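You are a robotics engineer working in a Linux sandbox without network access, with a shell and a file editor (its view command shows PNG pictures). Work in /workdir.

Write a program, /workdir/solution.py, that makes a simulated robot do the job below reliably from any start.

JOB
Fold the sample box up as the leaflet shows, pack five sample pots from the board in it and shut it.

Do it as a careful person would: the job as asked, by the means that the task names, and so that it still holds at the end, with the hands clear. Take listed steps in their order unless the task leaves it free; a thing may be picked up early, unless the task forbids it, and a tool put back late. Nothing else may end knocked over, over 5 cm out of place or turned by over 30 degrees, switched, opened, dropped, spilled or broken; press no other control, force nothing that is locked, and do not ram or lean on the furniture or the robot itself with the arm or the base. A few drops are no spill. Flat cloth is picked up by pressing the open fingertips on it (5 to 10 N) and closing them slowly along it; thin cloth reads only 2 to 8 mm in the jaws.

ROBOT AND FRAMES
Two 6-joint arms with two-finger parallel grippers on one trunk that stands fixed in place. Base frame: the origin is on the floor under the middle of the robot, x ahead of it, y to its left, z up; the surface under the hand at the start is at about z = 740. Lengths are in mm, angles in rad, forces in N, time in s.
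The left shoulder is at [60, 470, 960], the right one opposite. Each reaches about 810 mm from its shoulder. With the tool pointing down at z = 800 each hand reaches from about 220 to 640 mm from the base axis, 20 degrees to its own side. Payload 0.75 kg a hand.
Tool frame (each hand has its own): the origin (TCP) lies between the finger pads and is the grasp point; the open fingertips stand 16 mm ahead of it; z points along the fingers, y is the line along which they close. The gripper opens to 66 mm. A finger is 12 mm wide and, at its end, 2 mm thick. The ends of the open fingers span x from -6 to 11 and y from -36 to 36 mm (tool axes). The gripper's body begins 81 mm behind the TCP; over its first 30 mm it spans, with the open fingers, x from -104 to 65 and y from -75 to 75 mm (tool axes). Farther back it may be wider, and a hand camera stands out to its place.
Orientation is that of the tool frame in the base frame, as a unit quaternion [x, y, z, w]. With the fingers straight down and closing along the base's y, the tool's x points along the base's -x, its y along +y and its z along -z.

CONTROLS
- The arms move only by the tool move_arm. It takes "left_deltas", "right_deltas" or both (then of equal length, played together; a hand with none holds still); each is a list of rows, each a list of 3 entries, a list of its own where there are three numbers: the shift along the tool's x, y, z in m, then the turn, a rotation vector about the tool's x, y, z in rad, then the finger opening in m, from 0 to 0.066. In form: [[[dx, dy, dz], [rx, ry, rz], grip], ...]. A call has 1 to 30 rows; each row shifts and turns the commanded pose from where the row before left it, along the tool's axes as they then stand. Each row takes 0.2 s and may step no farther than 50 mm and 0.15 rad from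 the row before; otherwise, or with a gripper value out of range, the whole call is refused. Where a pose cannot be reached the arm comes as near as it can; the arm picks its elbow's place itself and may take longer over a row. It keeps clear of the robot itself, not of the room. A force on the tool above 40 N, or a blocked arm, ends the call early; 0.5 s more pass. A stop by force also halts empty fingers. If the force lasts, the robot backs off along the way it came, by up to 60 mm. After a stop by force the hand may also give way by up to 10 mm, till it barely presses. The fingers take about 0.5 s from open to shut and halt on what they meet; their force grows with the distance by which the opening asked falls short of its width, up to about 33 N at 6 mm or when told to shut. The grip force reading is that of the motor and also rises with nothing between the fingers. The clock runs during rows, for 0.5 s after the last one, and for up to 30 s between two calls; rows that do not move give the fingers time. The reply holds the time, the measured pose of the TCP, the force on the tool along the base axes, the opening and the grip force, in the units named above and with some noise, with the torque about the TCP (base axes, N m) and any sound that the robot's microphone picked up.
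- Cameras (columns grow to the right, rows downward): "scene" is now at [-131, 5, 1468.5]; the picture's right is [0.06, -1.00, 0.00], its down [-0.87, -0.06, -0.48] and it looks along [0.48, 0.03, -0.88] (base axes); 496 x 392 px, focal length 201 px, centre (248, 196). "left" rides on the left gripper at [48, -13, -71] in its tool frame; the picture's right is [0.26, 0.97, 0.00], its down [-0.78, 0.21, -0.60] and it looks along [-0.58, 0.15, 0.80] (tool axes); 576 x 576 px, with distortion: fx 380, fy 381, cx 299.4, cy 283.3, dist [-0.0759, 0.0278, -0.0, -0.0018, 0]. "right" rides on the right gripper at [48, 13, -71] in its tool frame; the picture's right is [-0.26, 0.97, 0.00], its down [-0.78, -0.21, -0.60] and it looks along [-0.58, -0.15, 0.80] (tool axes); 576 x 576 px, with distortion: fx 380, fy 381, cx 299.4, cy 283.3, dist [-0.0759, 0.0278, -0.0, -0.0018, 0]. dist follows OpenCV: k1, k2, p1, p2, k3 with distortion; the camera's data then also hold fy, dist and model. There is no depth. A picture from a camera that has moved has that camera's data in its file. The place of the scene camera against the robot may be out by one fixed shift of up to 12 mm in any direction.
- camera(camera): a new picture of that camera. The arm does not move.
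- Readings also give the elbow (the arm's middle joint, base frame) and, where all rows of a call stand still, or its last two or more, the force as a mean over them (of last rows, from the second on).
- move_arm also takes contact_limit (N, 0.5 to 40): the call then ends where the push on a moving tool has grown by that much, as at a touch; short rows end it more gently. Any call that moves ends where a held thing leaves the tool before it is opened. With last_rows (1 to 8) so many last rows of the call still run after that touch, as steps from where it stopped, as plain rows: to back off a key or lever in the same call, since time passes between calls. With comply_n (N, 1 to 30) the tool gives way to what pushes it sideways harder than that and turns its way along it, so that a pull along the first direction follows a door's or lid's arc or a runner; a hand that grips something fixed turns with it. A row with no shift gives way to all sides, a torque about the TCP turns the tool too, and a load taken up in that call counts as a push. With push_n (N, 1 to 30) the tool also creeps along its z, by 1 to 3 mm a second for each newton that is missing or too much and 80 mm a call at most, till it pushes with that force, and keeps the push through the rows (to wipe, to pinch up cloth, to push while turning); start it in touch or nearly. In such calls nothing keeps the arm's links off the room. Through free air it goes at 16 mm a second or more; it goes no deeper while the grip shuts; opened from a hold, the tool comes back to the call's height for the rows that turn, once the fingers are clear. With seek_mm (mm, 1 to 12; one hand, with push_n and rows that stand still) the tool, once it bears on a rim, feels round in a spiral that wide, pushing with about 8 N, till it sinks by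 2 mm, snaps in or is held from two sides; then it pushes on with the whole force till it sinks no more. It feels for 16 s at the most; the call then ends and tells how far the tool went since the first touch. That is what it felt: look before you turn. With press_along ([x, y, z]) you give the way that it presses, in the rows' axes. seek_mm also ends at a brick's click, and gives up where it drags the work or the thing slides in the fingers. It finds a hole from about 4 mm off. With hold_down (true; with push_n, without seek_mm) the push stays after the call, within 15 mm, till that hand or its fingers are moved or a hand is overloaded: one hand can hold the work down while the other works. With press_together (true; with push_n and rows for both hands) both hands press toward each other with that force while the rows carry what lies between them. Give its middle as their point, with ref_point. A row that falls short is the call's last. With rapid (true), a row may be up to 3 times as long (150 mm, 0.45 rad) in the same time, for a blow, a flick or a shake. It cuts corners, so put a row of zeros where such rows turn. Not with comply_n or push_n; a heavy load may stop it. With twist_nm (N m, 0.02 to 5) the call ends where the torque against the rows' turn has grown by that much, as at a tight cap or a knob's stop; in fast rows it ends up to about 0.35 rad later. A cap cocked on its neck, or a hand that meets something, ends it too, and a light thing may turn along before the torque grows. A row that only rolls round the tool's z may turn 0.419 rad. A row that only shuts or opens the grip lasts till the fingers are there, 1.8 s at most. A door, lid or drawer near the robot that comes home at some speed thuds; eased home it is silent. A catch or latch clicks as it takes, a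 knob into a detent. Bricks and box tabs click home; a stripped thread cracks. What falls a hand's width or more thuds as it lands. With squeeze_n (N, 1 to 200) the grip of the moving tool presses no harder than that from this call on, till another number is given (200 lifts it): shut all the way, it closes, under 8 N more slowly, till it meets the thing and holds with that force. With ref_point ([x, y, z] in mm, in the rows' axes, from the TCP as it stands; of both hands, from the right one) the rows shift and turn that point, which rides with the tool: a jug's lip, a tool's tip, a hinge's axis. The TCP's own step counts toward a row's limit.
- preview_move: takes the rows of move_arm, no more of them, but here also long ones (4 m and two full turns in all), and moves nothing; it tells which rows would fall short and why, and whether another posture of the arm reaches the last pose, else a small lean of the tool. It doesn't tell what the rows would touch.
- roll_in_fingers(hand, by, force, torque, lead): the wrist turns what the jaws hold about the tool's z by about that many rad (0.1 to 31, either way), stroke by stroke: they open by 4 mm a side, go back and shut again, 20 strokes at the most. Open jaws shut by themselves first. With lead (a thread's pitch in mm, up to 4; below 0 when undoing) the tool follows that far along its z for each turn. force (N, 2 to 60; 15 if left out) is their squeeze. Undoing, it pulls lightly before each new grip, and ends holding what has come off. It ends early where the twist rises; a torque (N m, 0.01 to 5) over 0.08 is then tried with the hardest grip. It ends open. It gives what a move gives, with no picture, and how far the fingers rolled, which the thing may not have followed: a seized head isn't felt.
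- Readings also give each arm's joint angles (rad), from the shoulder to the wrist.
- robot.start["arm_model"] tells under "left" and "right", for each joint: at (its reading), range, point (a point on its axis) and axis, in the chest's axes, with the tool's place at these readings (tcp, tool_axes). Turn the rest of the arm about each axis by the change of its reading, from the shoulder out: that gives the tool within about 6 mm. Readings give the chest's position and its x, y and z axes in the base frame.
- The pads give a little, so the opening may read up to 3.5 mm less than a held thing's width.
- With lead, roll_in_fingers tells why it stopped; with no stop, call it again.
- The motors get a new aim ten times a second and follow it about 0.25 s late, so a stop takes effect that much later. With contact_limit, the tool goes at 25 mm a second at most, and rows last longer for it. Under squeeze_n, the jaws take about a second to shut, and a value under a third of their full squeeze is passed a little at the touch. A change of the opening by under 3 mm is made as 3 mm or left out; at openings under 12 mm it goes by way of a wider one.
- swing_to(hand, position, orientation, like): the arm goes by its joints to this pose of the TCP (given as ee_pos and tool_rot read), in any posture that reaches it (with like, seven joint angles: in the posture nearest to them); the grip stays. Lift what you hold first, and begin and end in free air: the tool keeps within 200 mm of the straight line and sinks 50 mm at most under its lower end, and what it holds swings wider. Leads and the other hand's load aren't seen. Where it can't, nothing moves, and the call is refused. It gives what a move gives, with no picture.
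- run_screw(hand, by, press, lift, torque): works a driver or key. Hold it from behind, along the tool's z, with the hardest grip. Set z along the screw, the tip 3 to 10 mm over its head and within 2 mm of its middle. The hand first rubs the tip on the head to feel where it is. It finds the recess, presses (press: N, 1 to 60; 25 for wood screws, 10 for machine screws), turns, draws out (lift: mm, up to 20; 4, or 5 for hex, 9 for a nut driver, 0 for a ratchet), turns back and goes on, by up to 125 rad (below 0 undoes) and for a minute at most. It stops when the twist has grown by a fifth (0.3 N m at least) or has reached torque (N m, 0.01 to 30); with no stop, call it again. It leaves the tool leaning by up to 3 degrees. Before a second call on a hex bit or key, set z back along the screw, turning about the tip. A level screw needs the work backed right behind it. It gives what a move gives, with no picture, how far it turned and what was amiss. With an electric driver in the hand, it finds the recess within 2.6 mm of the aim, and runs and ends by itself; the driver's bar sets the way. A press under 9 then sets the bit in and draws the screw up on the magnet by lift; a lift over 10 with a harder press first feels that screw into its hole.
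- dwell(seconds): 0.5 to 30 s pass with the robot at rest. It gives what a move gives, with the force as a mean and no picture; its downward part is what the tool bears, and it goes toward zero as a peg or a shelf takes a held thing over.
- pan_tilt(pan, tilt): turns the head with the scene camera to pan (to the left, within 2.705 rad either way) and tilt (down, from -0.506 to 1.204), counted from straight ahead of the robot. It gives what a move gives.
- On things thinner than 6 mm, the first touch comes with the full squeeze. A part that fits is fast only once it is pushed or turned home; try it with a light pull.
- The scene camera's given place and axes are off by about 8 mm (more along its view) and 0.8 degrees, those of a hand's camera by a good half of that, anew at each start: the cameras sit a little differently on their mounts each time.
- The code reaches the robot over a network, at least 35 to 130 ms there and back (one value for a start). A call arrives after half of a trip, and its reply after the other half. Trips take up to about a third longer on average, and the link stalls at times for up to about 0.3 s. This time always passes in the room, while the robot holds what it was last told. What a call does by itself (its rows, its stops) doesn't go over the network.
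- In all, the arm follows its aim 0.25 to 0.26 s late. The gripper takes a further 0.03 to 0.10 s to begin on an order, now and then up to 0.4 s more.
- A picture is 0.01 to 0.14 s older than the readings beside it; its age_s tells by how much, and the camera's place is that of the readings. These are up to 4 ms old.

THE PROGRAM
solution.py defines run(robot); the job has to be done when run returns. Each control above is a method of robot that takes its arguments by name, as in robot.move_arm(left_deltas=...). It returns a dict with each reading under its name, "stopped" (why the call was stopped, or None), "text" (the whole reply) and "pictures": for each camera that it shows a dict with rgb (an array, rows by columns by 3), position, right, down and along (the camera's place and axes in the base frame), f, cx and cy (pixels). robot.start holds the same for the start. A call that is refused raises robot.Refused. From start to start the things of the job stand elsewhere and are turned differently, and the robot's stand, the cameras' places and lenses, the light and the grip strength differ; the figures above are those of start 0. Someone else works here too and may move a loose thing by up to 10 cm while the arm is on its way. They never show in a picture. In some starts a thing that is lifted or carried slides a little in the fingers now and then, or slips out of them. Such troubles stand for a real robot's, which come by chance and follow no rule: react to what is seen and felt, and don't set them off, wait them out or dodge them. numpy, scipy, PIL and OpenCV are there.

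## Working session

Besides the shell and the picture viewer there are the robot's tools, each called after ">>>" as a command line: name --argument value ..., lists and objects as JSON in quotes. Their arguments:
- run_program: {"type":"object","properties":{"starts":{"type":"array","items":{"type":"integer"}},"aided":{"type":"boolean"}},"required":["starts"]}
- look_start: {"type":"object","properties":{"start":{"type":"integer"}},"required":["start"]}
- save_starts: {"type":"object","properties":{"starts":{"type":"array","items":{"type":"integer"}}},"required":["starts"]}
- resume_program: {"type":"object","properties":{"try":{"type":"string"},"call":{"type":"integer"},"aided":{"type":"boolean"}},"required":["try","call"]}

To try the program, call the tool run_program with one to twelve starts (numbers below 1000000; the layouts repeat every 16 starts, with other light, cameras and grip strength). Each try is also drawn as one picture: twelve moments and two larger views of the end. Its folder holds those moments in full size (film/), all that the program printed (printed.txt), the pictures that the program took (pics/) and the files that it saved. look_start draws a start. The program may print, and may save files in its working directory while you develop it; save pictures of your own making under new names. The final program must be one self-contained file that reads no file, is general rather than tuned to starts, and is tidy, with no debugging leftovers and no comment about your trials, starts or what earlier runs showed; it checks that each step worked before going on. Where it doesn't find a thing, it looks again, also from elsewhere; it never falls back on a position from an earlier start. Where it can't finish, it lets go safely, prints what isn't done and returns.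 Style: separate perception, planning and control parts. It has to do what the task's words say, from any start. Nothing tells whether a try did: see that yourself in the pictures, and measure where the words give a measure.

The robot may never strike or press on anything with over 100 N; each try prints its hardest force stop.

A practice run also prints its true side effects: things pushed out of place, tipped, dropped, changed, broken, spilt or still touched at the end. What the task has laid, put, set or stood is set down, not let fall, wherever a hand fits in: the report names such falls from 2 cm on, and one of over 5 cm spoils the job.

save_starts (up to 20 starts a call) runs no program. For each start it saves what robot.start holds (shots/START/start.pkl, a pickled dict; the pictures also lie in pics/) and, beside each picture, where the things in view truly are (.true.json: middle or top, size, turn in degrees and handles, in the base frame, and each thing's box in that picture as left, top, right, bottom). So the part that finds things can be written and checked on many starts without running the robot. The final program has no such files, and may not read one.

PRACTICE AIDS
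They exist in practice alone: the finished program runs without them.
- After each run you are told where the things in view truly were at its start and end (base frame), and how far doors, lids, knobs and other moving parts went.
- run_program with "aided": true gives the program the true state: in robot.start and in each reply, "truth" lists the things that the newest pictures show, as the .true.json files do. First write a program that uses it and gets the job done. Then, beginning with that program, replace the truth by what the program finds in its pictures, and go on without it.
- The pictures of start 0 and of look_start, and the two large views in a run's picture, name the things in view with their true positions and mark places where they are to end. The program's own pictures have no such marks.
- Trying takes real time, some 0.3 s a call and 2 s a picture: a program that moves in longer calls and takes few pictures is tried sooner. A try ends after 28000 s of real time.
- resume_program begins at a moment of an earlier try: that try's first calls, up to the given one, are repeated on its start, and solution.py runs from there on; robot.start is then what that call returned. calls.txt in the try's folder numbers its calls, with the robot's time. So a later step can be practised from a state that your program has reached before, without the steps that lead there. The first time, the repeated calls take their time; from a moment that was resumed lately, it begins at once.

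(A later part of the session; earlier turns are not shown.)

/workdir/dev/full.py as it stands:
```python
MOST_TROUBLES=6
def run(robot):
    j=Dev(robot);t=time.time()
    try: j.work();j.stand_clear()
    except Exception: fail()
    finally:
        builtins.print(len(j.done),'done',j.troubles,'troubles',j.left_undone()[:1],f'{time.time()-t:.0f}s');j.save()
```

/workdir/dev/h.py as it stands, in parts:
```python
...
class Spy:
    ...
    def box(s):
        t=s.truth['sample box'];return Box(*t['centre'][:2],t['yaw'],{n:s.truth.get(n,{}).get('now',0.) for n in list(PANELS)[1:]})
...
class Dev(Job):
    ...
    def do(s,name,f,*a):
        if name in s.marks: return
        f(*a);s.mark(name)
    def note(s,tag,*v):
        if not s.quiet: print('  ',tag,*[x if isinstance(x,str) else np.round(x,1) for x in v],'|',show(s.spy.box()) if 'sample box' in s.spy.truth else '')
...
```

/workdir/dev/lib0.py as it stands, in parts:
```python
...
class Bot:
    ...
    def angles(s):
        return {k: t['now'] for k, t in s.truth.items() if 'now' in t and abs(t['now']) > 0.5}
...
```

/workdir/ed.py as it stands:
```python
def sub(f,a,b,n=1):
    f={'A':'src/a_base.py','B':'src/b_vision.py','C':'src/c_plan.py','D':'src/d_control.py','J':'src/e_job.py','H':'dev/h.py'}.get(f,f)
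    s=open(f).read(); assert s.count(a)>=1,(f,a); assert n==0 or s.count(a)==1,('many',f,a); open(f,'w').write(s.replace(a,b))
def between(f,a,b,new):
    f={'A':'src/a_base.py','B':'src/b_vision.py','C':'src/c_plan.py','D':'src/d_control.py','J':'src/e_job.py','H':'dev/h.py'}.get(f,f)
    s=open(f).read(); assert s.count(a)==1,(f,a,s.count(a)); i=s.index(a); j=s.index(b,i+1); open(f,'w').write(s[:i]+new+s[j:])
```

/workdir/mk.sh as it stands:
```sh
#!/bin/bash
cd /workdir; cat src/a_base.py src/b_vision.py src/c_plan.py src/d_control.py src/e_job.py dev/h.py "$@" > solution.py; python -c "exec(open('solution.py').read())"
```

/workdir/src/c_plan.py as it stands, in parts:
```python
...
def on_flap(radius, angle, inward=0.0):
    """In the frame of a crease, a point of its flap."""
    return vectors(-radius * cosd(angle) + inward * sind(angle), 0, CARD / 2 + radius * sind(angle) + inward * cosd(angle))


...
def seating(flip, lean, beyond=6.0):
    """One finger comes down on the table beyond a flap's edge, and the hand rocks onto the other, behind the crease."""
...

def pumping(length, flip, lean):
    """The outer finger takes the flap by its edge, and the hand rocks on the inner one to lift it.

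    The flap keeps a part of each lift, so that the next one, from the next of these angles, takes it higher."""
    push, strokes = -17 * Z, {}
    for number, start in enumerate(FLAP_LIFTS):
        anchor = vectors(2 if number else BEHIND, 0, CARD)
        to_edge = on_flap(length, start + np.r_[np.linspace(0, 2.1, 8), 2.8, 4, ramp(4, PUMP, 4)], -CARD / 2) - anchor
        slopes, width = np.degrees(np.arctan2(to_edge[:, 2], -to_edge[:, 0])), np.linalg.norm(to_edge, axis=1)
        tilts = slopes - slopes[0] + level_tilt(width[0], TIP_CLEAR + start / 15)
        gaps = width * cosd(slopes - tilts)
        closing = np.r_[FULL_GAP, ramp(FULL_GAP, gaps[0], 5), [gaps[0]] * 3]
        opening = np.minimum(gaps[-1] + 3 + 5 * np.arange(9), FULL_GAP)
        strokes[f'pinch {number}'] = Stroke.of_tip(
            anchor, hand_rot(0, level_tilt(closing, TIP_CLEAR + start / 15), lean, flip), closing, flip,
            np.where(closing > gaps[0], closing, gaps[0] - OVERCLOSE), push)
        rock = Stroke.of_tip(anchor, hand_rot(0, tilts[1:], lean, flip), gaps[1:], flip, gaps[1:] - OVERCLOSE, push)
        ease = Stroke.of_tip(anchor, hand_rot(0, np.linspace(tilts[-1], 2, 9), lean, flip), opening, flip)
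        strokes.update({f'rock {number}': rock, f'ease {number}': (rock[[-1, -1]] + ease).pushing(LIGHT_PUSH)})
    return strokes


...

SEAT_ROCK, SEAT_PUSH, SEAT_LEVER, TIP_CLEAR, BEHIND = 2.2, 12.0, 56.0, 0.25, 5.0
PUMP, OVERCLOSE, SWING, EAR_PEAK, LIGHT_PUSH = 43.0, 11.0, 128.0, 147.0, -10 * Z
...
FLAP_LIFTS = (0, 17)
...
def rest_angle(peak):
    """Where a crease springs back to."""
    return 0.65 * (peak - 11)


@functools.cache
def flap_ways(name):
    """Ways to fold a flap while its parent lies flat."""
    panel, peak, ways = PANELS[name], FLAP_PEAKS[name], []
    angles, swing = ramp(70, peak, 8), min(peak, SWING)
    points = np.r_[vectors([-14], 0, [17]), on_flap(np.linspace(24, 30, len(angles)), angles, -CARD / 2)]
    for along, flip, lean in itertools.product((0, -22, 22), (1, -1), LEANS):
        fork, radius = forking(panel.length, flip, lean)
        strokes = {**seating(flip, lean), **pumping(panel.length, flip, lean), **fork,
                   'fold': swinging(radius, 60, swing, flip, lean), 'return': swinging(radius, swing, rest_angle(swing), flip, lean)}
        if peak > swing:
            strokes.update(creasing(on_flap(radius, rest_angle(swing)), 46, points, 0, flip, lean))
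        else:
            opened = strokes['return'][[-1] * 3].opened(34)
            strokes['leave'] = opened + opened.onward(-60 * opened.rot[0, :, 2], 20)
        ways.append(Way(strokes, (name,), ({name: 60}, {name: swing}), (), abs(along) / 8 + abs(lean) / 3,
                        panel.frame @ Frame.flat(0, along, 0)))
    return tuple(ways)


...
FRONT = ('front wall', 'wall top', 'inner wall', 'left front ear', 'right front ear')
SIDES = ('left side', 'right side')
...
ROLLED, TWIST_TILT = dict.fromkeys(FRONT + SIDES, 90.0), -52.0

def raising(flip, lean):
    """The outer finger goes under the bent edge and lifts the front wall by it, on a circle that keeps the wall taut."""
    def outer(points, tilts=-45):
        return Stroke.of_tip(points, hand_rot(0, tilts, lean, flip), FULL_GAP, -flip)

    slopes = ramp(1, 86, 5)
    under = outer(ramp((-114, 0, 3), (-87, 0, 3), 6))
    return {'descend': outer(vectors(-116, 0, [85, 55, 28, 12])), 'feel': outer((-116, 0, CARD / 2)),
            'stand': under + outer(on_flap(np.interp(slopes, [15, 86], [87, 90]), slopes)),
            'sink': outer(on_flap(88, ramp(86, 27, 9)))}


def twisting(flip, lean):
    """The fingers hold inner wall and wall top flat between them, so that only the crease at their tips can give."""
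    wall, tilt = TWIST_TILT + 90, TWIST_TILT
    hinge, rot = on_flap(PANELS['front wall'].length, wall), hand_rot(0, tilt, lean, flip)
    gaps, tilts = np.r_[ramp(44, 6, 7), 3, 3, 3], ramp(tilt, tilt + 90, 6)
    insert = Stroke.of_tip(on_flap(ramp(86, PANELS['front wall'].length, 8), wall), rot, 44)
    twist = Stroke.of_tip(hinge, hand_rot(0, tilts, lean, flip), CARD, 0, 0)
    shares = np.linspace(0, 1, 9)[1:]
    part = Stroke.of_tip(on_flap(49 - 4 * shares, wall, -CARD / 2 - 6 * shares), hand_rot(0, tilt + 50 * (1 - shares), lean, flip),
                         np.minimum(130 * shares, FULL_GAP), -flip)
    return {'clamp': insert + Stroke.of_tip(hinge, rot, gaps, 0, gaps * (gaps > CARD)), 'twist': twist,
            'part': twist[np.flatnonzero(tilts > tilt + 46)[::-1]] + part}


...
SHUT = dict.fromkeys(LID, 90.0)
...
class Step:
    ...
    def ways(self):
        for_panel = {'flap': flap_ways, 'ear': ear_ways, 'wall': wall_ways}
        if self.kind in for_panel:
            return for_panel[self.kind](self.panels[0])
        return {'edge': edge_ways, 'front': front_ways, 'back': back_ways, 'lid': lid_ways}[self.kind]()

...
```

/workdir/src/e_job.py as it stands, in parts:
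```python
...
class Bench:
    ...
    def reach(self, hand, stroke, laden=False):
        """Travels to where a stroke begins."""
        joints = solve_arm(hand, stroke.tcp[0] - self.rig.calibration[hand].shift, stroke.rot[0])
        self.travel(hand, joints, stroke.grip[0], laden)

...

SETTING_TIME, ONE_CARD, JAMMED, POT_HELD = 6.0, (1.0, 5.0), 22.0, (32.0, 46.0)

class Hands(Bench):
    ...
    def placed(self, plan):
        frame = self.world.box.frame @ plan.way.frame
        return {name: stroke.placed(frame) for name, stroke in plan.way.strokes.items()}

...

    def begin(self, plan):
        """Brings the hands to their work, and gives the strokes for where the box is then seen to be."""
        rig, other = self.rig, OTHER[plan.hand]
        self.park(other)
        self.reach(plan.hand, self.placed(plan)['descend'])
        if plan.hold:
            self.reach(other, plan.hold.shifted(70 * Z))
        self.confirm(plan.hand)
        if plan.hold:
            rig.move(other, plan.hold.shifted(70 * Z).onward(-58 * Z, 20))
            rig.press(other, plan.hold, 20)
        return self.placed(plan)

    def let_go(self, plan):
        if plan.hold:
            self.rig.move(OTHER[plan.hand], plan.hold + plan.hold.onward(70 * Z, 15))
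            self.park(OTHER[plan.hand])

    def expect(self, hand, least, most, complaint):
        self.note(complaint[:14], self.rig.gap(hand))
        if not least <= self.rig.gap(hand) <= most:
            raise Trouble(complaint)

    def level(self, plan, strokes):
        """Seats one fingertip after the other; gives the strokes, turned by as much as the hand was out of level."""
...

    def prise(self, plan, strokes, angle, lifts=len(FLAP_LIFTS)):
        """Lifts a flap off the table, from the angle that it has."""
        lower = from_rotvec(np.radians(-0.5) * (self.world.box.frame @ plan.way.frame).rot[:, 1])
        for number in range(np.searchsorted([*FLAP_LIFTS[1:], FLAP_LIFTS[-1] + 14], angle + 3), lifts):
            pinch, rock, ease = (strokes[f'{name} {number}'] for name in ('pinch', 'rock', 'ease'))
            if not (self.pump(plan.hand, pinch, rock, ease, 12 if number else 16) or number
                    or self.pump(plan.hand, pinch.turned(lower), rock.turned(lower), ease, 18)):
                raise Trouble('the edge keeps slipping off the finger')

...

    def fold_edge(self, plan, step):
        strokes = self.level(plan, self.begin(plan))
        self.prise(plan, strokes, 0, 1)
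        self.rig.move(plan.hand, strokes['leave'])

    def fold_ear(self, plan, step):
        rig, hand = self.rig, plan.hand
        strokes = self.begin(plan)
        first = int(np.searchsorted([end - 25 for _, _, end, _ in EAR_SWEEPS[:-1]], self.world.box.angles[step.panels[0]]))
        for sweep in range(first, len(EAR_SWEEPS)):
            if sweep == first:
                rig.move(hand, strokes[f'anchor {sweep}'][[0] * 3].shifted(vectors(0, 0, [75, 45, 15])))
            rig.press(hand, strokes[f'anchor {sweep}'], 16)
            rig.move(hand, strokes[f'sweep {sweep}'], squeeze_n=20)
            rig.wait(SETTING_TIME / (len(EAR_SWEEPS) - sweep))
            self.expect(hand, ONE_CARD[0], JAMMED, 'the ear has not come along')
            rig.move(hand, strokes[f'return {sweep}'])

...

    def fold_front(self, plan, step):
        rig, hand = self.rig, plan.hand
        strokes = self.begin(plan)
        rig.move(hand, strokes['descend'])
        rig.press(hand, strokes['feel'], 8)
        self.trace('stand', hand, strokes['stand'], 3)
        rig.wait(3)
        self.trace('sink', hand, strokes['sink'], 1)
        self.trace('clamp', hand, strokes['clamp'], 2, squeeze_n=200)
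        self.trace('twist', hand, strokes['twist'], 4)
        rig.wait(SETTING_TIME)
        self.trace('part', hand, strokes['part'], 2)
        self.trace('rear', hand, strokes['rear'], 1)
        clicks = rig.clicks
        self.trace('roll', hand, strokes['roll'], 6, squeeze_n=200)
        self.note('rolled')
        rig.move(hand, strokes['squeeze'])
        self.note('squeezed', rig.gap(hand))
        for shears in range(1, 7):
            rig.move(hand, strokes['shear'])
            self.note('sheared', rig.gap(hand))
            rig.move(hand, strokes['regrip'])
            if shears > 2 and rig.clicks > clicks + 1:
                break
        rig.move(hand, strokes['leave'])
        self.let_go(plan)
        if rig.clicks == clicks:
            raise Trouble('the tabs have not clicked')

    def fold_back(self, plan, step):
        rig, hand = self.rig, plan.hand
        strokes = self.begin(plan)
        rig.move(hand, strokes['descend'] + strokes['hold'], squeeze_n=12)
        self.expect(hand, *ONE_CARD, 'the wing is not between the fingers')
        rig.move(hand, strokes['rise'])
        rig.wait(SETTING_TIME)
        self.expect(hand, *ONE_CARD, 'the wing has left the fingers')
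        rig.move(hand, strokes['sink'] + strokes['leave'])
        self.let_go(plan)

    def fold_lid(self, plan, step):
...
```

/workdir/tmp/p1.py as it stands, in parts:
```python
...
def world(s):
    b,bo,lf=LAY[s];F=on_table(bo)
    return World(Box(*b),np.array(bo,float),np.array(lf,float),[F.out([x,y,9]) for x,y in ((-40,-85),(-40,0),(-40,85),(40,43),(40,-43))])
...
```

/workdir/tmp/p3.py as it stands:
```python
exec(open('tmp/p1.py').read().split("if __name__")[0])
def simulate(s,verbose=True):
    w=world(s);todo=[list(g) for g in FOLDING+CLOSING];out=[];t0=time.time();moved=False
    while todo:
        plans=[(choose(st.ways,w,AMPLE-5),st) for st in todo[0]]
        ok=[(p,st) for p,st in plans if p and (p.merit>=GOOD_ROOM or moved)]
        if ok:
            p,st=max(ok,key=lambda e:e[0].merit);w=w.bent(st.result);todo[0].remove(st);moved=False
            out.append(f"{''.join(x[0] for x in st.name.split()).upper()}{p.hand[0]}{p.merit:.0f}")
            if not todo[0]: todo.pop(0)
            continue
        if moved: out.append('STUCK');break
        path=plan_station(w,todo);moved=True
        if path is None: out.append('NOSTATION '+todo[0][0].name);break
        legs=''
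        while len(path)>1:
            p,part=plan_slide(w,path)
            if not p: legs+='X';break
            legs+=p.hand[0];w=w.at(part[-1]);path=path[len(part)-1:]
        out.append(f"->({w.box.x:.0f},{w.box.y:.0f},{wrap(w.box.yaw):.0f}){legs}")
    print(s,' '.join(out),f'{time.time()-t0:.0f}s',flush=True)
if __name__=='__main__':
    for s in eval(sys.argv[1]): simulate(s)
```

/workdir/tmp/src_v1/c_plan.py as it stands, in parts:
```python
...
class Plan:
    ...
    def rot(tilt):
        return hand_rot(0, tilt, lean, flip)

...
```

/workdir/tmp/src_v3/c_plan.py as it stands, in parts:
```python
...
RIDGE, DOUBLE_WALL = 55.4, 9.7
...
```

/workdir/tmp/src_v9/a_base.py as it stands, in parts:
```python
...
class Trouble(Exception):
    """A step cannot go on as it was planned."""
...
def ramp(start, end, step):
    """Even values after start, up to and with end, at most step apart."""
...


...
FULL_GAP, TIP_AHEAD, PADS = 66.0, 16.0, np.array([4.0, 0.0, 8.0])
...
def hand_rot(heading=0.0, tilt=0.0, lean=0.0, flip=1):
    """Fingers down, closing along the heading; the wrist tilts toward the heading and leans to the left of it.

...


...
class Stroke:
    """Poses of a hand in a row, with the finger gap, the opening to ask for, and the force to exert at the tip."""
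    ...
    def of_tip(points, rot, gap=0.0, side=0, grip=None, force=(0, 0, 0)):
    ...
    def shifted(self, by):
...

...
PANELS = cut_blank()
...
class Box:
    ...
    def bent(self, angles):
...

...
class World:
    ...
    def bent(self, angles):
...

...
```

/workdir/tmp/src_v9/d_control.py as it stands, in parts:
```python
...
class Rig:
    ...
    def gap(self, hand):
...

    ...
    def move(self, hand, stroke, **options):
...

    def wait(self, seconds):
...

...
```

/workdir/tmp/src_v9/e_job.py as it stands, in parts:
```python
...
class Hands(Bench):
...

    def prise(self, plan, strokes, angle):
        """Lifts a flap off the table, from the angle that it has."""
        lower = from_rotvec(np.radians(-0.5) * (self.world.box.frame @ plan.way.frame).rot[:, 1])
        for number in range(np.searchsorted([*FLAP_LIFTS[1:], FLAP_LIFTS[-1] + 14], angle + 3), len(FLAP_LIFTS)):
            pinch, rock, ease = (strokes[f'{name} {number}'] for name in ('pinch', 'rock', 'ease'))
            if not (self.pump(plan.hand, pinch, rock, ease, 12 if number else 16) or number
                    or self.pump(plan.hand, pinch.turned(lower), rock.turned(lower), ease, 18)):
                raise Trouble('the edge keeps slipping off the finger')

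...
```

```bash
cd /workdir && cat src/b_vision.py
```

```text
# ======================================================================================================================
# Perception: models of the things are laid over the pictures and moved until their edges match
# ======================================================================================================================

# How the logarithms of red, green and blue rise from the surroundings into a thing; UNKNOWN takes any change.
CARD_TONE, BOARD_TONE, WHITE_TONE, UNKNOWN = np.array([[-1.2, 3.4, -1.2], [-3, 6.3, -3], [0, 0, 0.8], [0, 0, 0]])
ANY_TONES = np.array([[0, 1, 0], [-1, 2, -1], [1.5, 0, -1.5]], np.float32)
CLEAR_EDGE = 0.2
JOINT_DOUBT = np.radians([0.5, 1.2, 1.5, 2.0, 3.0, 2.0])
MOUNT_DOUBT = {'scene': (8, 8, 8, 0.8, 0.8, 0.8), 'left': (4, 4, 4, 0.3, 0.3, 0.3), 'right': (4, 4, 4, 0.3, 0.3, 0.3)}
POSE_DOUBT = (0.8, 0.8, 0.8, 0.2, 0.2, 0.2)
SEARCHED = (440, 0), (250, 560)


@dataclass
class Calibration:
    """Where a camera is said to sit on its hand, and how the arm and the camera differ from what is said."""
    seat: Frame = None
    joints: np.ndarray = field(default_factory=lambda: np.zeros(6))
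    shift: np.ndarray = field(default_factory=lambda: np.zeros(3))
    mount: np.ndarray = field(default_factory=lambda: np.zeros(6))


def read_pose(reading, hand):
    return np.array(reading[hand + '_ee_pos'], float), Rotation.from_quat(reading[hand + '_tool_rot']).as_matrix()


def read_joints(reading, hand):
    return solve_arm(hand, *read_pose(reading, hand))


def read_gap(reading, hand):
    return float(np.clip(reading[hand + '_finger_gap'], 0, FULL_GAP))


def read_camera(picture):
    axes = Rotation.from_matrix(np.column_stack([picture['right'], picture['down'], picture['along']]))
    return Frame(np.array(picture['position'], float), axes.as_matrix())


def first_calibrations(start):
    seats = {hand: Frame(*read_pose(start, hand)).inverse() @ read_camera(start['pictures'][hand]) for hand in HANDS}
    return {camera: Calibration(seats.get(camera)) for camera in ('scene',) + HANDS}


class View:
    """One picture and the place of the camera that took it."""

    def __init__(self, camera, picture, reading, calibrations):
        self.camera, self.calibrations = camera, calibrations
        self.tones = np.log(cv2.GaussianBlur(picture['rgb'].astype(np.float32), (0, 0), 0.8) + 10)
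        self.focal = np.array([picture['f'], picture.get('fy', picture['f'])])
        self.centre = np.array([picture['cx'], picture['cy']])
        self.distortion = np.array(picture.get('dist', np.zeros(5)), float)
        self.joints = {hand: read_joints(reading, hand) for hand in HANDS}
        self.gaps = {hand: read_gap(reading, hand) for hand in HANDS}
        self.mounted = calibrations[camera].seat or read_camera(picture)
        if camera in HANDS:
            tool = read_camera(picture) @ self.mounted.inverse()
            self.joints[camera] = solve_arm(camera, tool.origin, tool.rot)
        self.nudge = np.zeros(6)
        self.blind = self.find_blind()

    def carrier(self):
        """The true frame of the hand that carries the camera."""
        if self.camera not in HANDS:
            return Frame.flat(0, 0, 0)
        calibration = self.calibrations[self.camera]
        arm = Arm(self.camera, self.joints[self.camera] + calibration.joints)
        return Frame(arm.tcp + calibration.shift, arm.rot) @ Frame.of_step(self.nudge)

    def frame(self):
        return self.carrier() @ self.mounted @ Frame.of_step(self.calibrations[self.camera].mount)

    def project(self, points):
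        """Pixels of points given in the camera's frame."""
        flat = points[..., :2] / np.maximum(points[..., 2:], 1)
        x, y = flat[..., 0], flat[..., 1]
        k1, k2, p1, p2, _ = self.distortion
        r2 = np.minimum(x * x + y * y, 2.5)
        skew = np.stack([2 * p1 * x * y + p2 * (r2 + 2 * x * x), p1 * (r2 + 2 * y * y) + 2 * p2 * x * y], -1)
        return (flat * (1 + k1 * r2 + k2 * r2 * r2)[..., None] + skew) * self.focal + self.centre

    def rays(self, pixels):
        matrix = np.array([[self.focal[0], 0, self.centre[0]], [0, self.focal[1], self.centre[1]], Z])
        flat = cv2.undistortPoints(np.asarray(pixels, float).reshape(-1, 1, 2), matrix, self.distortion)[:, 0]
        return unit(vectors(*flat.T, 1)) @ self.frame().rot.T

    def find_blind(self, cell=4):
        """The pixels in which the robot itself, or the rim of the picture, is in the way."""
        rows, columns = self.tones.shape[:2]
        grid = np.stack(np.meshgrid(np.arange(cell / 2, columns, cell), np.arange(cell / 2, rows, cell)), -1)
        eye, rays = self.frame().origin, self.rays(grid)
        blind = PLINTH.hides(eye, eye + 1500 * rays, 6)
        for hand in HANDS:
            if hand == self.camera:
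                centres, radii = self.carrier().out(hand_balls(self.gaps[hand])) - eye, HAND_BALLS[:, 3] + 3
                centres, radii = centres[BALL_SIDES != 0], radii[BALL_SIDES != 0]
            else:
                arm = Arm(hand, self.joints[hand] + self.calibrations[hand].joints)
                centres, radii = arm.balls(self.gaps[hand]) - eye, BALL_RADII + 8
            ahead = np.maximum(rays @ centres.T, 0)
            blind |= ((centres ** 2).sum(-1) - ahead ** 2 < radii ** 2).any(-1)
        blind = cv2.resize(blind.reshape(grid.shape[:2]).astype(np.uint8), (columns, rows), interpolation=0)
        return np.pad(blind[3:-3, 3:-3], 3, constant_values=1) > 0

    def index(self, pixels):
        rows, columns = self.blind.shape
        return (np.clip(pixels[..., 1] + 0.5, 0, rows - 1).astype(int),
                np.clip(pixels[..., 0] + 0.5, 0, columns - 1).astype(int))

    def match(self, inner, outer, tone):
        """For each row of pairs of points in the camera's frame, how well the pairs lie across edges."""
        inner, outer = self.index(self.project(inner)), self.index(self.project(outer))
        strength = edge_strength(self.tones[inner] - self.tones[outer], tone) / CLEAR_EDGE
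        return (np.clip(strength - 0.4, -0.4, 1) * ~(self.blind[inner] | self.blind[outer])).mean(-1)


def edge_strength(change, tone):
    strength = (change * tone).sum(-1)
    return strength if tone.any(-1).all() else np.where(tone.any(-1), strength, np.linalg.norm(change @ ANY_TONES.T, axis=-1))


@dataclass
class Edges:
    """Points on the edges of a thing, each with the way along and out of the edge, its tone and the part it is on."""
    points: np.ndarray
    along: np.ndarray
    outward: np.ndarray
    tone: np.ndarray
    part: np.ndarray

    @staticmethod
    def of_outline(corners, step, tone, part=0, closed=True):
        """For corners that run counterclockwise round a flat face."""
        corners = np.asarray(corners, float)
        ends = np.roll(corners, -1, axis=0)
        normal = unit(np.cross(corners - corners[0], ends - corners[0]).sum(0))
        points, along = [], []
        for a, b in zip(corners, ends if closed else ends[:-1]):
            count = int(np.linalg.norm(b - a) / step + 0.3)
            points += [a + (b - a) * (i + 0.5) / count for i in range(count)]
            along += [unit(b - a)] * count
        return Edges(np.array(points), np.array(along), np.cross(along, normal), np.tile(tone, (len(points), 1)),
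                     np.full(len(points), part))

    def __len__(self):
        return len(self.points)

    def __add__(self, other):
        return Edges(*(np.concatenate(pair) for pair in zip(vars(self).values(), vars(other).values())))

    def __getitem__(self, chosen):
        return Edges(*(part[chosen] for part in vars(self).values()))

    def placed(self, frames):
        origins, rots = np.array([f.origin for f in frames])[self.part], np.array([f.rot for f in frames])[self.part]
        return Edges(rotate(rots, self.points) + origins, rotate(rots, self.along), rotate(rots, self.outward),
                     self.tone, np.zeros_like(self.part))


class Shape:
    """A rigid thing on the table, with the numbers that place it: x, y and yaw."""

    def __init__(self, values, outline=None):
        self.values, self.outline = np.array(values, float), outline

    def frames(self, view):
        return [on_table(self.values[:3])]

    def edges(self, view):
        return self.outline


def trace_blank():
    """The edges of all panels, and for each point on a crease the number of the panel that turns about it."""
    def rectangle(xs, ys):
        return vectors(np.take(sorted(xs), (0, 1, 1, 0)), np.take(sorted(ys), (0, 0, 1, 1)), CARD)

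    names, traced, creases = list(PANELS), [], []
    for number, (name, panel) in enumerate(PANELS.items()):
        corners = vectors(*panel.outline.T, CARD)
        if cv2.contourArea(panel.outline.astype(np.float32), oriented=True) < 0:
            corners = corners[::-1]
        edges = Edges.of_outline(corners, 5, CARD_TONE, number)
        crease = np.zeros(len(edges), int)
        for other, neighbour in enumerate(PANELS.values()):
            beyond = (edges.points + 1.2 * edges.outward)[:, :2]
            meets = [cv2.pointPolygonTest(neighbour.outline.astype(np.float32), tuple(p), False) > 0 for p in beyond]
            if other != number:
                crease[meets] = max(number, other)
        if name == 'inner wall':
            on_tab = (np.abs(np.abs(edges.points[:, 0]) - np.mean(TAB_SPAN)) < np.ptp(TAB_SPAN) / 2)
            edges.points[on_tab & (edges.outward[:, 1] < -0.9), 1] -= TAB_LENGTH
        traced.append(edges)
        creases.append(crease)
    for side in (-1, 1):
        slot = Edges.of_outline(rectangle(np.multiply(side, SLOT_SPAN), SLOT_ROW), 4, -CARD_TONE, names.index('base'))
        traced.append(slot)
        creases.append(np.zeros(len(slot), int))
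    return sum(traced[1:], traced[0]), np.concatenate(creases)


BLANK_EDGES, BLANK_CREASES = trace_blank()


class BoxShape(Shape):
    """The box, with the angle of every panel after its place. Panels in doubt, and what hangs on them, are left out."""

    def __init__(self, box, in_doubt=()):
        super().__init__(np.r_[box.place, list(box.angles.values())])
        self.shown = np.array([not set(lineage(name)) & set(in_doubt) for name in PANELS])

    @property
    def box(self):
        return Box(*self.values[:3], dict(zip(list(PANELS)[1:], self.values[3:])))

    def frames(self, view):
        return list(self.box.panel_frames().values())

    def edges(self, view):
        frames, eye = self.frames(view), view.frame().origin
        angles = np.r_[90.0, self.values[3:]]
        marked = (np.abs(angles[BLANK_CREASES]) > 30) & self.shown[BLANK_CREASES] & self.shown[BLANK_EDGES.part]
        edges, creased = BLANK_EDGES[marked], BLANK_CREASES[marked] > 0
        raised = np.array([frame.rot[2, 2] < 0.97 or frame.out(PANELS[name].frame.origin)[2] > TABLE_Z + 8
                           for name, frame in zip(PANELS, frames)])[edges.part]
        edges.tone[raised | creased] = UNKNOWN
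        edges.points[raised, 2] = CARD / 2
        placed = edges.placed(frames)
        near = placed.points + 5 * unit(eye - placed.points)
        hidden = [solid.hides(eye, near) & (edges.part != part)
                  for part, solid in enumerate(self.box.solids().values()) if self.shown[part]]
        return edges[~np.any(hidden, axis=0)]


class PotShape(Shape):
    """A pot, placed by x, y, an idle yaw and the height of its foot over the table."""

    def frames(self, view):
        return [Frame.flat(*self.values[:2], 0, TABLE_Z + self.values[3])]

    def edges(self, view):
        circle = np.linspace(0, 360, 36, endpoint=False)
        outward = vectors(cosd(circle), sind(circle), 0)
        rim = Edges(POT_RADIUS * outward + POT_HEIGHT * Z, np.cross(Z, outward), outward,
                    np.tile(WHITE_TONE, (len(circle), 1)), np.zeros(len(circle), int))
        rim.points[outward @ self.frames(view)[0].into(view.frame().origin) > POT_RADIUS, 2] -= POT_LID
        return rim


class Fingers(Shape):
    """The two open fingers of the hand that carries the camera."""

    def frames(self, view):
        return [view.carrier()]

    def edges(self, view):
        lines = []
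        for side in (-1, 1):
            inner, outer = vectors([-1.14, 9.12], side * (view.gaps[view.camera] / 2 - 0.18), TIP_AHEAD)
            corners = [inner + vectors(-10.2, 2.4 * side, -30), inner, outer, outer + vectors(5, 10.7 * side, -25)]
            lines.append(Edges.of_outline(corners, 1.6, UNKNOWN, closed=False))
        return lines[0] + lines[1]


class Sighting:
    """One thing in one view: where its edges should show, and where edges do show nearby."""

    def __init__(self, view, shape, screens=()):
        self.view, self.shape, self.screens = view, shape, screens

    def visible(self):
        edges = self.shape.edges(self.view)
        points, frame = edges.placed(self.shape.frames(self.view)).points, self.view.frame()
        local = frame.into(points)
        seen = local[:, 2] > 20
        if not isinstance(self.shape, Fingers):
            seen &= ~self.view.blind[self.view.index(self.view.project(local))]
        for solid in self.screens:
            seen &= ~solid.hides(frame.origin, points)
        return edges[seen]

    def pixels(self, offset=0.0):
        points = self.edges.placed(self.shape.frames(self.view)).points
        return self.view.project(self.view.frame().into(points + offset))

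    def measure(self, reach):
        self.edges = self.visible()
        placed, pixels = self.edges.placed(self.shape.frames(self.view)), self.pixels()
        self.normals = unit(self.pixels(placed.along) - pixels)[:, ::-1] * (1, -1)
        self.normals *= np.sign(((self.pixels(placed.outward) - pixels) * self.normals).sum(-1) + 1e-9)[:, None]
        self.found, self.weights = pixels, np.zeros(len(pixels))
        if not len(pixels):
            return
        steps = np.arange(-reach - 1.5, reach + 1.6, 0.5)
        line = (pixels[:, None] + steps[:, None] * self.normals[:, None]).astype(np.float32)
        tones = cv2.remap(self.view.tones, line, None, cv2.INTER_LINEAR, borderMode=cv2.BORDER_REPLICATE)
        strength, steps = edge_strength(tones[:, :-4] - tones[:, 4:], self.edges.tone[:, None]), steps[2:-2]
        best = np.argmax((strength * np.exp(-0.5 * (steps / reach) ** 2))[:, 1:-1], axis=1) + 1
        before, peak, after = (strength[np.arange(len(best)), best + k] for k in (-1, 0, 1))
        between = np.clip((before - after) / np.minimum(before + after - 2 * peak, -1e-6) / 2, -1, 1)
        self.found = pixels + (steps[best] + between / 2)[:, None] * self.normals
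        self.weights = np.clip(2 * peak / CLEAR_EDGE - 0.3, 0, 1)

    def misses(self):
        return ((self.found - self.pixels()) * self.normals).sum(-1)

    def agreement(self):
        """For each visible point of an edge, how far the picture bears it out."""
        self.measure(4)
        return self.weights * (np.abs(self.misses()) < 2.2)


def adjust(sightings, unknowns, reaches):
    """Changes the unknowns, given as (values, expected values, doubts), until the models' edges lie on the pictures'."""
    free = [(values, i, mean, doubt) for values, means, doubts in unknowns
            for i, (mean, doubt) in enumerate(zip(np.broadcast_to(means, len(values)).tolist(), doubts)) if doubt > 0]
    for reach in reaches:
        for sighting in sightings:
            sighting.measure(reach)
        misses, weights = np.concatenate([s.misses() for s in sightings]), np.concatenate([s.weights for s in sightings])
        slopes = np.zeros((len(misses), len(free)))
        for column, (values, i, _, doubt) in enumerate(free):
            values[i] += doubt / 100
            slopes[:, column] = 100 * (misses - np.concatenate([s.misses() for s in sightings]))
            values[i] -= doubt / 100
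        astray, step = np.array([(mean - values[i]) / doubt for values, i, mean, doubt in free]), np.zeros(len(free))
        for _ in range(8):
            trust = slopes.T * weights / (1 + ((misses - slopes @ step) / (reach / 4)) ** 2) / 4
            step = np.linalg.solve(trust @ slopes + np.eye(len(free)), trust @ misses + astray)
        for (values, i, _, doubt), change in zip(free, step):
            values[i] += change * doubt


def grid(*axes):
    return np.stack(np.meshgrid(*axes, indexing='ij'), -1).reshape(-1, len(axes))


def around(middle, reach, step):
    return middle + step * np.arange(-round(reach / step), round(reach / step) + 1)


def rate_places(view, shape, places, slack, count=110):
    """How well the picture shows the thing at each of many places (x, y, yaw), give or take the slack."""
    edges = shape.edges(view).placed(shape.frames(view))
    edges = edges[np.unique(np.linspace(0, len(edges) - 1, count).astype(int))]
    home, camera = on_table(shape.values[:3]), view.frame()
    pairs = [home.into(edges.points + way * slack * edges.outward) for way in (-1, 1)]
    ratings = []
    for some in np.array_split(places, len(places) // 2000 + 1):
        rots, origins = np.swapaxes(turn(2, some[:, 2]), 1, 2), vectors(some[:, :1], some[:, 1:2], TABLE_Z)
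        ratings.append(view.match(*(camera.into(points @ rots + origins) for points in pairs), edges.tone))
    return np.concatenate(ratings)


def search(view, shape, places, step, yaw_step):
    """Puts the thing at the best of these places, which lie a step apart; tells how well it shows there."""
    ratings = rate_places(view, shape, places, step)
    best = places[np.argsort(ratings)[-40:]]
    finer = (best[:, None] + grid(*[around(0, s / 2, s / 4) for s in (step, step, yaw_step)])).reshape(-1, 3)
    ratings = rate_places(view, shape, finer, max(step / 2, 3.0), 300)
    shape.values[:3] = finer[np.argmax(ratings)]
    return ratings.max()


def align(view, shape, reach):
    """Turns a hand's view by up to so many degrees, till the thing shows where it is held to be."""
    edges = Sighting(view, shape).visible().placed(shape.frames(view))
    camera, hand = view.frame(), view.carrier()
    turns = grid(around(0, reach, 0.8), around(0, reach, 0.8), around(0, reach, 2.0))
    rots = Rotation.from_rotvec(turns, degrees=True).as_matrix()
    slack = 0.014 * np.linalg.norm(edges.points - camera.origin, axis=1, keepdims=True)
    ratings = view.match(*(camera.into(edges.points + way * slack * edges.outward) @ rots for way in (-1, 1)), edges.tone)
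    rot = view.mounted.rot @ rots[np.argmax(ratings)] @ view.mounted.rot.T
    pivot = hand.into(camera.origin)
    view.nudge[:] = np.r_[pivot - rot @ pivot, np.degrees(to_rotvec(rot))]
    view.blind = view.find_blind()


def match_view(view, shape, screens):
    """Finds how far a hand is from where it reads, from a thing of known place; tells how well the thing then shows."""
    align(view, shape, 7)
    sighting = Sighting(view, shape, screens)
    adjust([sighting], [(view.nudge, 0, (25, 25, 25, 4, 4, 4))], (12, 8, 5, 3))
    return sighting.agreement().mean()


def find_mount(view):
    """From the sight of its own fingers, finds where a hand's camera sits."""
    fingers, mount = Fingers([]), view.calibrations[view.camera].mount
    sighting = Sighting(view, fingers)
    mount[:] = 0
    sighting.measure(1)
    shifts = grid(around(0, 13, 1), around(0, 12, 1), around(0, 14, 2))
    pixels = view.project(view.mounted.into(sighting.edges.points) - shifts[:, None])
    tones = cv2.GaussianBlur(view.tones, (0, 0), 1.5)
    change = tones[view.index(pixels - 3 * sighting.normals)] - tones[view.index(pixels + 3 * sighting.normals)]
    mount[:3] = shifts[np.argmax(np.minimum(edge_strength(change, UNKNOWN), 0.4).mean(-1))]
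    adjust([sighting], [(mount, 0, MOUNT_DOUBT[view.camera])], (8, 5, 3))
    return sighting.agreement().mean()


def calibrate(views, shape):
    """Finds the errors of the arms and cameras, together with the place of the box, from several views of it."""
    calibrations, sightings = views[0].calibrations, [Sighting(view, shape) for view in views]
    unknowns = [(shape.values, shape.values, (30, 30, 10))]
    for camera in sorted({view.camera for view in views}):
        unknowns.append((calibrations[camera].mount, 0, MOUNT_DOUBT[camera]))
        if camera in HANDS:
            unknowns += [(calibrations[camera].joints, 0, JOINT_DOUBT), (calibrations[camera].shift, 0, (1.5, 1.5, 1.5))]
    for view in views:
        if view.camera in HANDS:
            sightings.append(Sighting(view, Fingers([])))
            unknowns.append((view.nudge, 0, POSE_DOUBT))
    adjust(sightings, unknowns, (5, 4, 3))
    return [s.agreement().mean() for s in sightings]


def find_blank(view):
    shape = BoxShape(Box(400, 0, 0))
    search(view, shape, grid(np.arange(190, 680, 14.0), np.arange(-480, 560, 14.0), np.arange(-180, 180, 6.0)), 14, 6)
    sighting = Sighting(view, shape)
    adjust([sighting], [(shape.values, shape.values, (30, 30, 10))], (3, 2))
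    return shape if sighting.agreement().sum() > 130 else None


def find_pots(view, middle, reach, foot, least=0.45):
    """The pots that stand at this height near a place, the clearest first."""
    eye = view.frame().origin
    step = max(2.0, np.linalg.norm(eye - vectors(*middle, TABLE_Z)) / 250)
    places = grid(around(middle[0], reach[0], step), around(middle[1], reach[1], step), [0.0])
    ratings = rate_places(view, PotShape([*middle, 0, foot]), places, 2 + step / 2)
    pots = []
    while ratings.max() > least and len(pots) < 2 * POT_COUNT:
        pot = PotShape([*places[np.argmax(ratings)], foot])
        adjust([Sighting(view, pot)], [(pot.values, pot.values, (5, 5))], (4, 3))
        ratings[np.linalg.norm(places[:, :2] - pot.values[:2], axis=1) < 1.7 * POT_RADIUS] = -1
        pots.append(vectors(*pot.values[:2], TABLE_Z + foot))
    return pots


def board_shape(place):
    corners = vectors(*(np.array([(-1, -1), (1, -1), (1, 1), (-1, 1)]) * BOARD_HALF[:2]).T, 2 * BOARD_HALF[2])
    return Shape(place, Edges.of_outline(corners, 5, BOARD_TONE))


def find_board(view, pots):
    middle = np.median(pots, axis=0)
    shape = board_shape([*middle[:2], 0])
    places = grid(around(middle[0], 60, 6), around(middle[1], 60, 6), np.arange(0, 180, 3.0))
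    inside = np.abs(rotate(turn(2, -places[:, 2:]), np.array(pots) - vectors(places[:, :1], places[:, 1:2], 0)))
    carried = (inside[..., :2] < np.array(BOARD_HALF[:2]) - POT_RADIUS / 2).all(-1).sum(-1)
    search(view, shape, places[carried == carried.max()], 6, 3)
    adjust([Sighting(view, shape, map(pot_solid, pots))], [(shape.values, shape.values, (4, 4, 2))], (2,))
    return shape.values


def refind_board(view, place):
    """The board stays where it was unless it shows clearly better somewhere near."""
    shape = board_shape(place)
    before = search(view, shape, np.array([place]), 6, 3)
    after = search(view, shape, grid(around(place[0], 114, 6), around(place[1], 114, 6), around(place[2], 30, 3)), 6, 3)
    return shape.values if after > before + 0.1 else place


def find_leaflet(view):
    """The place of the leaflet, which faces the robot, or None."""
    shape = Shape([600, 400, -90], Edges.of_outline(LEAFLET_SHEET, 8, WHITE_TONE))
    places = grid(np.arange(300, 950, 16.0), np.arange(-800, 800, 16.0), np.arange(-150, -29, 5.0))
    if search(view, shape, places, 16, 5) < 0.4:
        return None
    adjust([Sighting(view, shape)], [(shape.values, shape.values, (10, 10, 4))], (3, 2))
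    return shape.values


def find_world(view, box):
    """The things around the blank, or None if the pots on their board do not show."""
    pots = find_pots(view, *SEARCHED, 2 * BOARD_HALF[2], 0.5)[:POT_COUNT]
    return World(box, find_board(view, pots), find_leaflet(view), pots) if len(pots) > 2 else None


def fit_box(view, box, screens, reaches=(12, 8, 5, 3), in_doubt=()):
    """Fits a box that is nearly right to a view, and tells how well the view bears it out, from 0 to 1."""
    shape = BoxShape(box, in_doubt)
    sighting = Sighting(view, shape, screens)
    doubts = [6, 6, 2] + [4 * (angle > 10) for angle in box.angles.values()]
    adjust([sighting], [(shape.values, shape.values.copy(), doubts), (view.nudge, 0, POSE_DOUBT)], reaches)
    agreement = sighting.agreement()
    weights = 1 + sighting.edges.tone.any(-1)
    return shape.box, (weights * agreement).sum() / (weights.sum() + 20)


def find_box(view, box, screens, reach, sweep, in_doubt=()):
    """Looks for the box, in the shape that it is held to have, within so many mm and degrees of its last place."""
    shape = BoxShape(box, in_doubt)
    step = np.linalg.norm(view.frame().origin - box.frame.origin) / 60
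    yaw_step = step / 2.5
    search(view, shape, grid(around(box.x, reach, step), around(box.y, reach, step), around(box.yaw, sweep, yaw_step)), step, yaw_step)
    return fit_box(view, shape.box, screens, (6, 4, 3), in_doubt)


def find_angles(sights, screens, in_doubt):
    """The angles of the panels in doubt, from views that are each given with the box as it was found in them."""
    def support(name, angle, rest):
        total = 0.0
        for view, box in sights:
            sighting = Sighting(view, BoxShape(box.bent({**angles, name: angle}), rest), screens)
            agreement = sighting.agreement()
            total += (agreement[np.array([name in lineage(other) for other in PANELS])[sighting.edges.part]] - 0.6).sum()
        return total

    angles = {}
    for number, name in enumerate(in_doubt, 1):
        tried = np.arange(0, 115, min(3.0, 300 / PANELS[name].length))
        angles[name] = max(tried, key=lambda angle: support(name, angle, in_doubt[number:]))
    return angles
```

```bash
cd /workdir && cat > tmp/e.py <<'EOF'
from ed import *
between('C','@functools.cache\ndef edge_ways','@functools.cache\ndef ear_ways','')
between('C','def raising(','def twisting(','''def raising(flip, lean):
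    """The edge of the inner wall is bent up a little; the outer finger goes under it and lifts the front wall by it.

    The finger keeps to a circle that holds the three panels taut."""
    def outer(points, tilts=-45):
        return Stroke.of_tip(points, hand_rot(0, tilts, lean, flip), FULL_GAP, -flip)

    bending = {**seating(flip, lean), **pumping(PANELS['wall top'].length + PANELS['inner wall'].length, flip, lean, FLAP_LIFTS[:1])}
    under = outer(np.linspace((-109, 0, 6), (-111, 0, 3), 8), np.linspace(-4, -45, 8)) + outer(ramp((-111, 0, 3), (-87, 0, 3), 6))
    slopes, sink = ramp(1, 86, 5), outer(on_flap(88, ramp(86, 27, 9)))
    return {**{name: stroke.shifted(-PANELS['front wall'].length * X) for name, stroke in bending.items()},
            'stand': under + outer(on_flap(np.interp(slopes, [15, 86], [87, 90]), slopes)), 'sink': sink,
            'enter': sink[[-1] * 4].shifted(np.outer([-70, -45, -20, 0], sink.rot[-1, :, 2]))}


''')
sub('C','def pumping(length, flip, lean):','def pumping(length, flip, lean, lifts):')
sub('C','for number, start in enumerate(FLAP_LIFTS):','for number, start in enumerate(lifts):')
sub('C','**pumping(panel.length, flip, lean), **fork','**pumping(panel.length, flip, lean, FLAP_LIFTS), **fork')
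sub('C','TIP_CLEAR, BEHIND = 2.2, 12.0, 56.0, 0.25, 5.0','TIP_CLEAR, BEHIND = 2.2, 12.0, 56.0, 0.25, 7.0')
sub('C',"{'edge': edge_ways, 'front'","{'front'")
between('C','@dataclass\nclass Step:','\n\n# ======================================================================================================================\n# Planning: the pots','''@dataclass
class Step:
    """A step of the folding: the panels that it moves, the angles at which it leaves them, and the least that will do."""
    name: str
    kind: str
    panels: tuple
    result: dict
    least: dict

    @property
    def ways(self):
        for_panel = {'flap': flap_ways, 'ear': ear_ways, 'wall': wall_ways}
        if self.kind in for_panel:
            return for_panel[self.kind](self.panels[0])
        return {'front': front_ways, 'back': back_ways, 'lid': lid_ways}[self.kind]()

    def holds(self, box):
        return all(box.angles[name] >= least for name, least in self.least.items())


def flap_step(name, angle):
    return Step(name, 'flap', (name,), {name: angle}, {name: angle - 15})


FOLDING = [[flap_step(name, 86.0) for name in SIDES],
           [Step(name, 'ear', (name,), {name: 85.0, PANELS[name].parent: 80.0}, {name: 76}) for name in PANELS if 'ear' in name],
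           [Step(f'{name} upright', 'wall', (name,), {name: 85.0}, {name: 78}) for name in SIDES],
           [Step('front wall', 'front', ('front wall', 'inner wall'), ROLLED, dict.fromkeys(FRONT[:3], 78))],
           [flap_step('left lid wing', 100.0), flap_step('right lid wing', 100.0), flap_step('lid flap', 66.0)],
           [Step('back wall', 'back', ('back wall', 'lid'), {'back wall': 41.0, 'lid': 2.0}, {'back wall': 30})]]
CLOSING = [[Step('lid', 'lid', ('back wall', 'lid', 'lid flap'), SHUT, {'back wall': 80, 'lid': 80})]]
''')
between('J','    def fold_edge(self','    def fold_ear(self','')
between('J','    def fold_front(self','    def fold_back(self','''    def fold_front(self, plan, step):
        """Goes on from where the three panels of the front wall stand."""
        rig, hand = self.rig, plan.hand
        wall, top, inner = (self.world.box.angles[name] for name in FRONT[:3])
        flat = wall < 25 and top == 0
        strokes = self.begin(plan, 'descend' if flat else 'enter')
        if flat:
            strokes = self.level(plan, strokes)
            self.prise(plan, strokes, inner)
            rig.move(hand, strokes['stand'])
            rig.wait(SETTING_TIME / 2)
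            self.note('stood')
        rig.move(hand, strokes['sink' if flat else 'enter'])
        if top == 0:
            rig.move(hand, strokes['clamp'], squeeze_n=200)
            self.expect(hand, *ONE_CARD, 'the inner wall is not between the fingers')
            rig.move(hand, strokes['twist'])
            rig.wait(SETTING_TIME)
            self.expect(hand, ONE_CARD[0], DOUBLE_WALL[0], 'the inner wall has left the fingers')
            self.world = self.world.bent({'wall top': rest_angle(90)})
            rig.move(hand, strokes['part'])
        self.roll_over(hand, strokes)
        self.let_go(plan)

    def roll_over(self, hand, strokes):
        """Takes the inner wall down over the ears, and works it lower till its tabs click."""
        rig, clicks = self.rig, self.rig.clicks
        rig.move(hand, strokes['rear'] + strokes['roll'], squeeze_n=200)
        self.note('rolled')
        rig.move(hand, strokes['squeeze'])
        self.expect(hand, *DOUBLE_WALL, 'the inner wall has not come down')
        self.world = self.world.bent({'wall top': 80.0})
        for shears in range(1, 7):
            rig.move(hand, strokes['shear'])
            self.note('sheared', rig.gap(hand))
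            rig.move(hand, strokes['regrip'])
            if shears > 2 and rig.clicks > clicks:
                break
        rig.move(hand, strokes['leave'])
        if rig.clicks == clicks:
            raise Trouble('the tabs have not clicked')

''')
sub('J','''    def prise(self, plan, strokes, angle, lifts=len(FLAP_LIFTS)):
        """Lifts a flap off the table, from the angle that it has."""''','''    def prise(self, plan, strokes, angle):
        """Lifts a flap off the table, from the angle that it has."""
        lifts = sum(name.startswith('pinch') for name in strokes)''')
sub('J','''    def begin(self, plan):''','''    def begin(self, plan, first='descend'):''')
sub('J',"""        self.reach(plan.hand, self.placed(plan)['descend'])
        if plan.hold:""","""        self.reach(plan.hand, self.placed(plan)[first])
        if plan.hold:""")
sub('J','SETTING_TIME, ONE_CARD, JAMMED, POT_HELD = 6.0, (1.0, 5.0), 22.0, (32.0, 46.0)','SETTING_TIME, ONE_CARD, DOUBLE_WALL, JAMMED, POT_HELD = 6.0, (1.0, 5.0), (6.5, 13.0), 22.0, (32.0, 46.0)')
EOF
python - <<'EOF'
exec(open('tmp/e.py').read())
EOF
./mk.sh dev/full.py; (python tmp/p3.py "range(0,8)" > tmp/o1.txt 2>&1 & python tmp/p3.py "range(8,16)" > tmp/o2.txt 2>&1; wait; cat tmp/o1.txt tmp/o2.txt | sed 's/ [LR][FB]E[lr][0-9]*//g')
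```

```text
0 ->(325,290,-19)l RSl10 ->(400,170,41)l LSl17 LSUl20 RSUl20 ->(325,215,161)l FWl12 ->(520,35,31)l LLWl17 RLWl17 LFl16 ->(460,65,-9)r BWl8 Ll11 13s
1 ->(423,214,-98)l LSl20 RSl8 LSUl20 RSUl20 ->(333,214,147)l FWl7 ->(618,124,62)l LLWl20 RLWl12 LFl10 ->(348,124,-28)l BWl9 Ll20 10s
2 LSl20 ->(355,114,26)lrr RSl10 ->(355,99,121)l RSUl20 LSUr13 ->(648,-62,-16)rlrX STUCK 15s
3 LSl16 RSl10 ->(431,166,-138)l LSUl20 RSUl20 ->(461,106,-133)l FWl-4 ->(626,241,87)l RLWl20 LLWl17 LFl16 ->(401,136,-53)l BWl20 Ll11 12s
4 ->(284,176,-4)l RSl20 ->(404,176,61)l LSl20 LSUl20 RSUl20 ->(374,191,146)l FWl9 LLWr12 ->(344,266,11)l LFl16 ->(344,146,6)l RLWl16 BWl20 Ll20 11s
5 RSl20 ->(376,251,82)l LSl20 LSUl20 RSUl20 ->(331,191,117)l FWl-1 ->(601,101,52)l LLWl20 RLWl12 LFl10 ->(316,176,-13)l BWl10 Ll15 16s
6 ->(400,340,-65)l LSl18 RSl14 LSUl20 RSUl20 ->(325,205,145)l FWl7 ->(505,535,140)l LFl20 LLWl16 RLWl10 ->(325,175,-15)l BWl11 Ll14 13s
7 LSl20 RSl17 LSUl20 RSUl20 ->(344,217,134)l FWl1 ->(509,442,129)l LLWl16 LFl13 RLWl13 ->(329,172,-26)l BWl9 Ll18 13s
8 ->(288,245,-63)l RSl13 ->(438,215,-118)l LSl14 LSUl20 RSUl20 ->(318,230,167)l FWl2 ->(588,95,67)l RLWl20 LLWl17 LFl12 ->(393,110,-28)l BWl9 Ll17 14s
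9 ->(308,274,-68)l RSl16 ->(428,184,-133)l LSl20 LSUl20 RSUl20 ->(338,214,132)l FWl0 ->(533,289,57)l RLWl20 LLWl16 LFl13 ->(338,154,-33)l BWl13 Ll15 14s
10 ->(296,85,-29)l RSr12 ->(416,190,-134)rl LSl13 LSUl20 RSUl20 ->(341,205,151)l FWl15 ->(566,-5,41)lr LLWl20 LFl10 RLWl8 ->(356,85,-34)r BWl10 Ll20 11s
11 ->(381,128,-80)l LSl19 ->(411,158,-135)l RSl20 ->(486,113,-145)l RSUl20 LSUl13 ->(456,113,-140)l FWl2 ->(501,23,50)lr LFl10 ->(501,158,60)l RLWl16 LLWl10 ->(306,173,-5)l BWl10 Ll10 19s
12 LSl20 ->(471,294,-137)l RSl20 LSUl20 RSUl20 ->(321,219,153)l FWl7 ->(606,99,58)l LLWl20 RLWl20 LFl10 ->(321,159,-12)l BWl12 Ll20 12s
13 ->(358,256,-96)l RSl20 ->(628,241,114)lX STUCK 3s
14 LSl17 ->(398,170,-113)l RSl17 LSUl20 RSUl20 ->(323,230,142)l FWl1 ->(503,170,47)l LFl10 ->(503,170,62)l RLWl20 LLWl13 ->(323,155,-13)l BWl12 Ll19 18s
15 LSl9 ->(381,261,-86)l RSl18 LSUl20 RSUl20 ->(336,216,154)l FWl8 ->(501,561,144)l LFl20 LLWl16 ->(366,261,19)l RLWl13 BWl8 ->(366,141,19)l Ll20 14s
```

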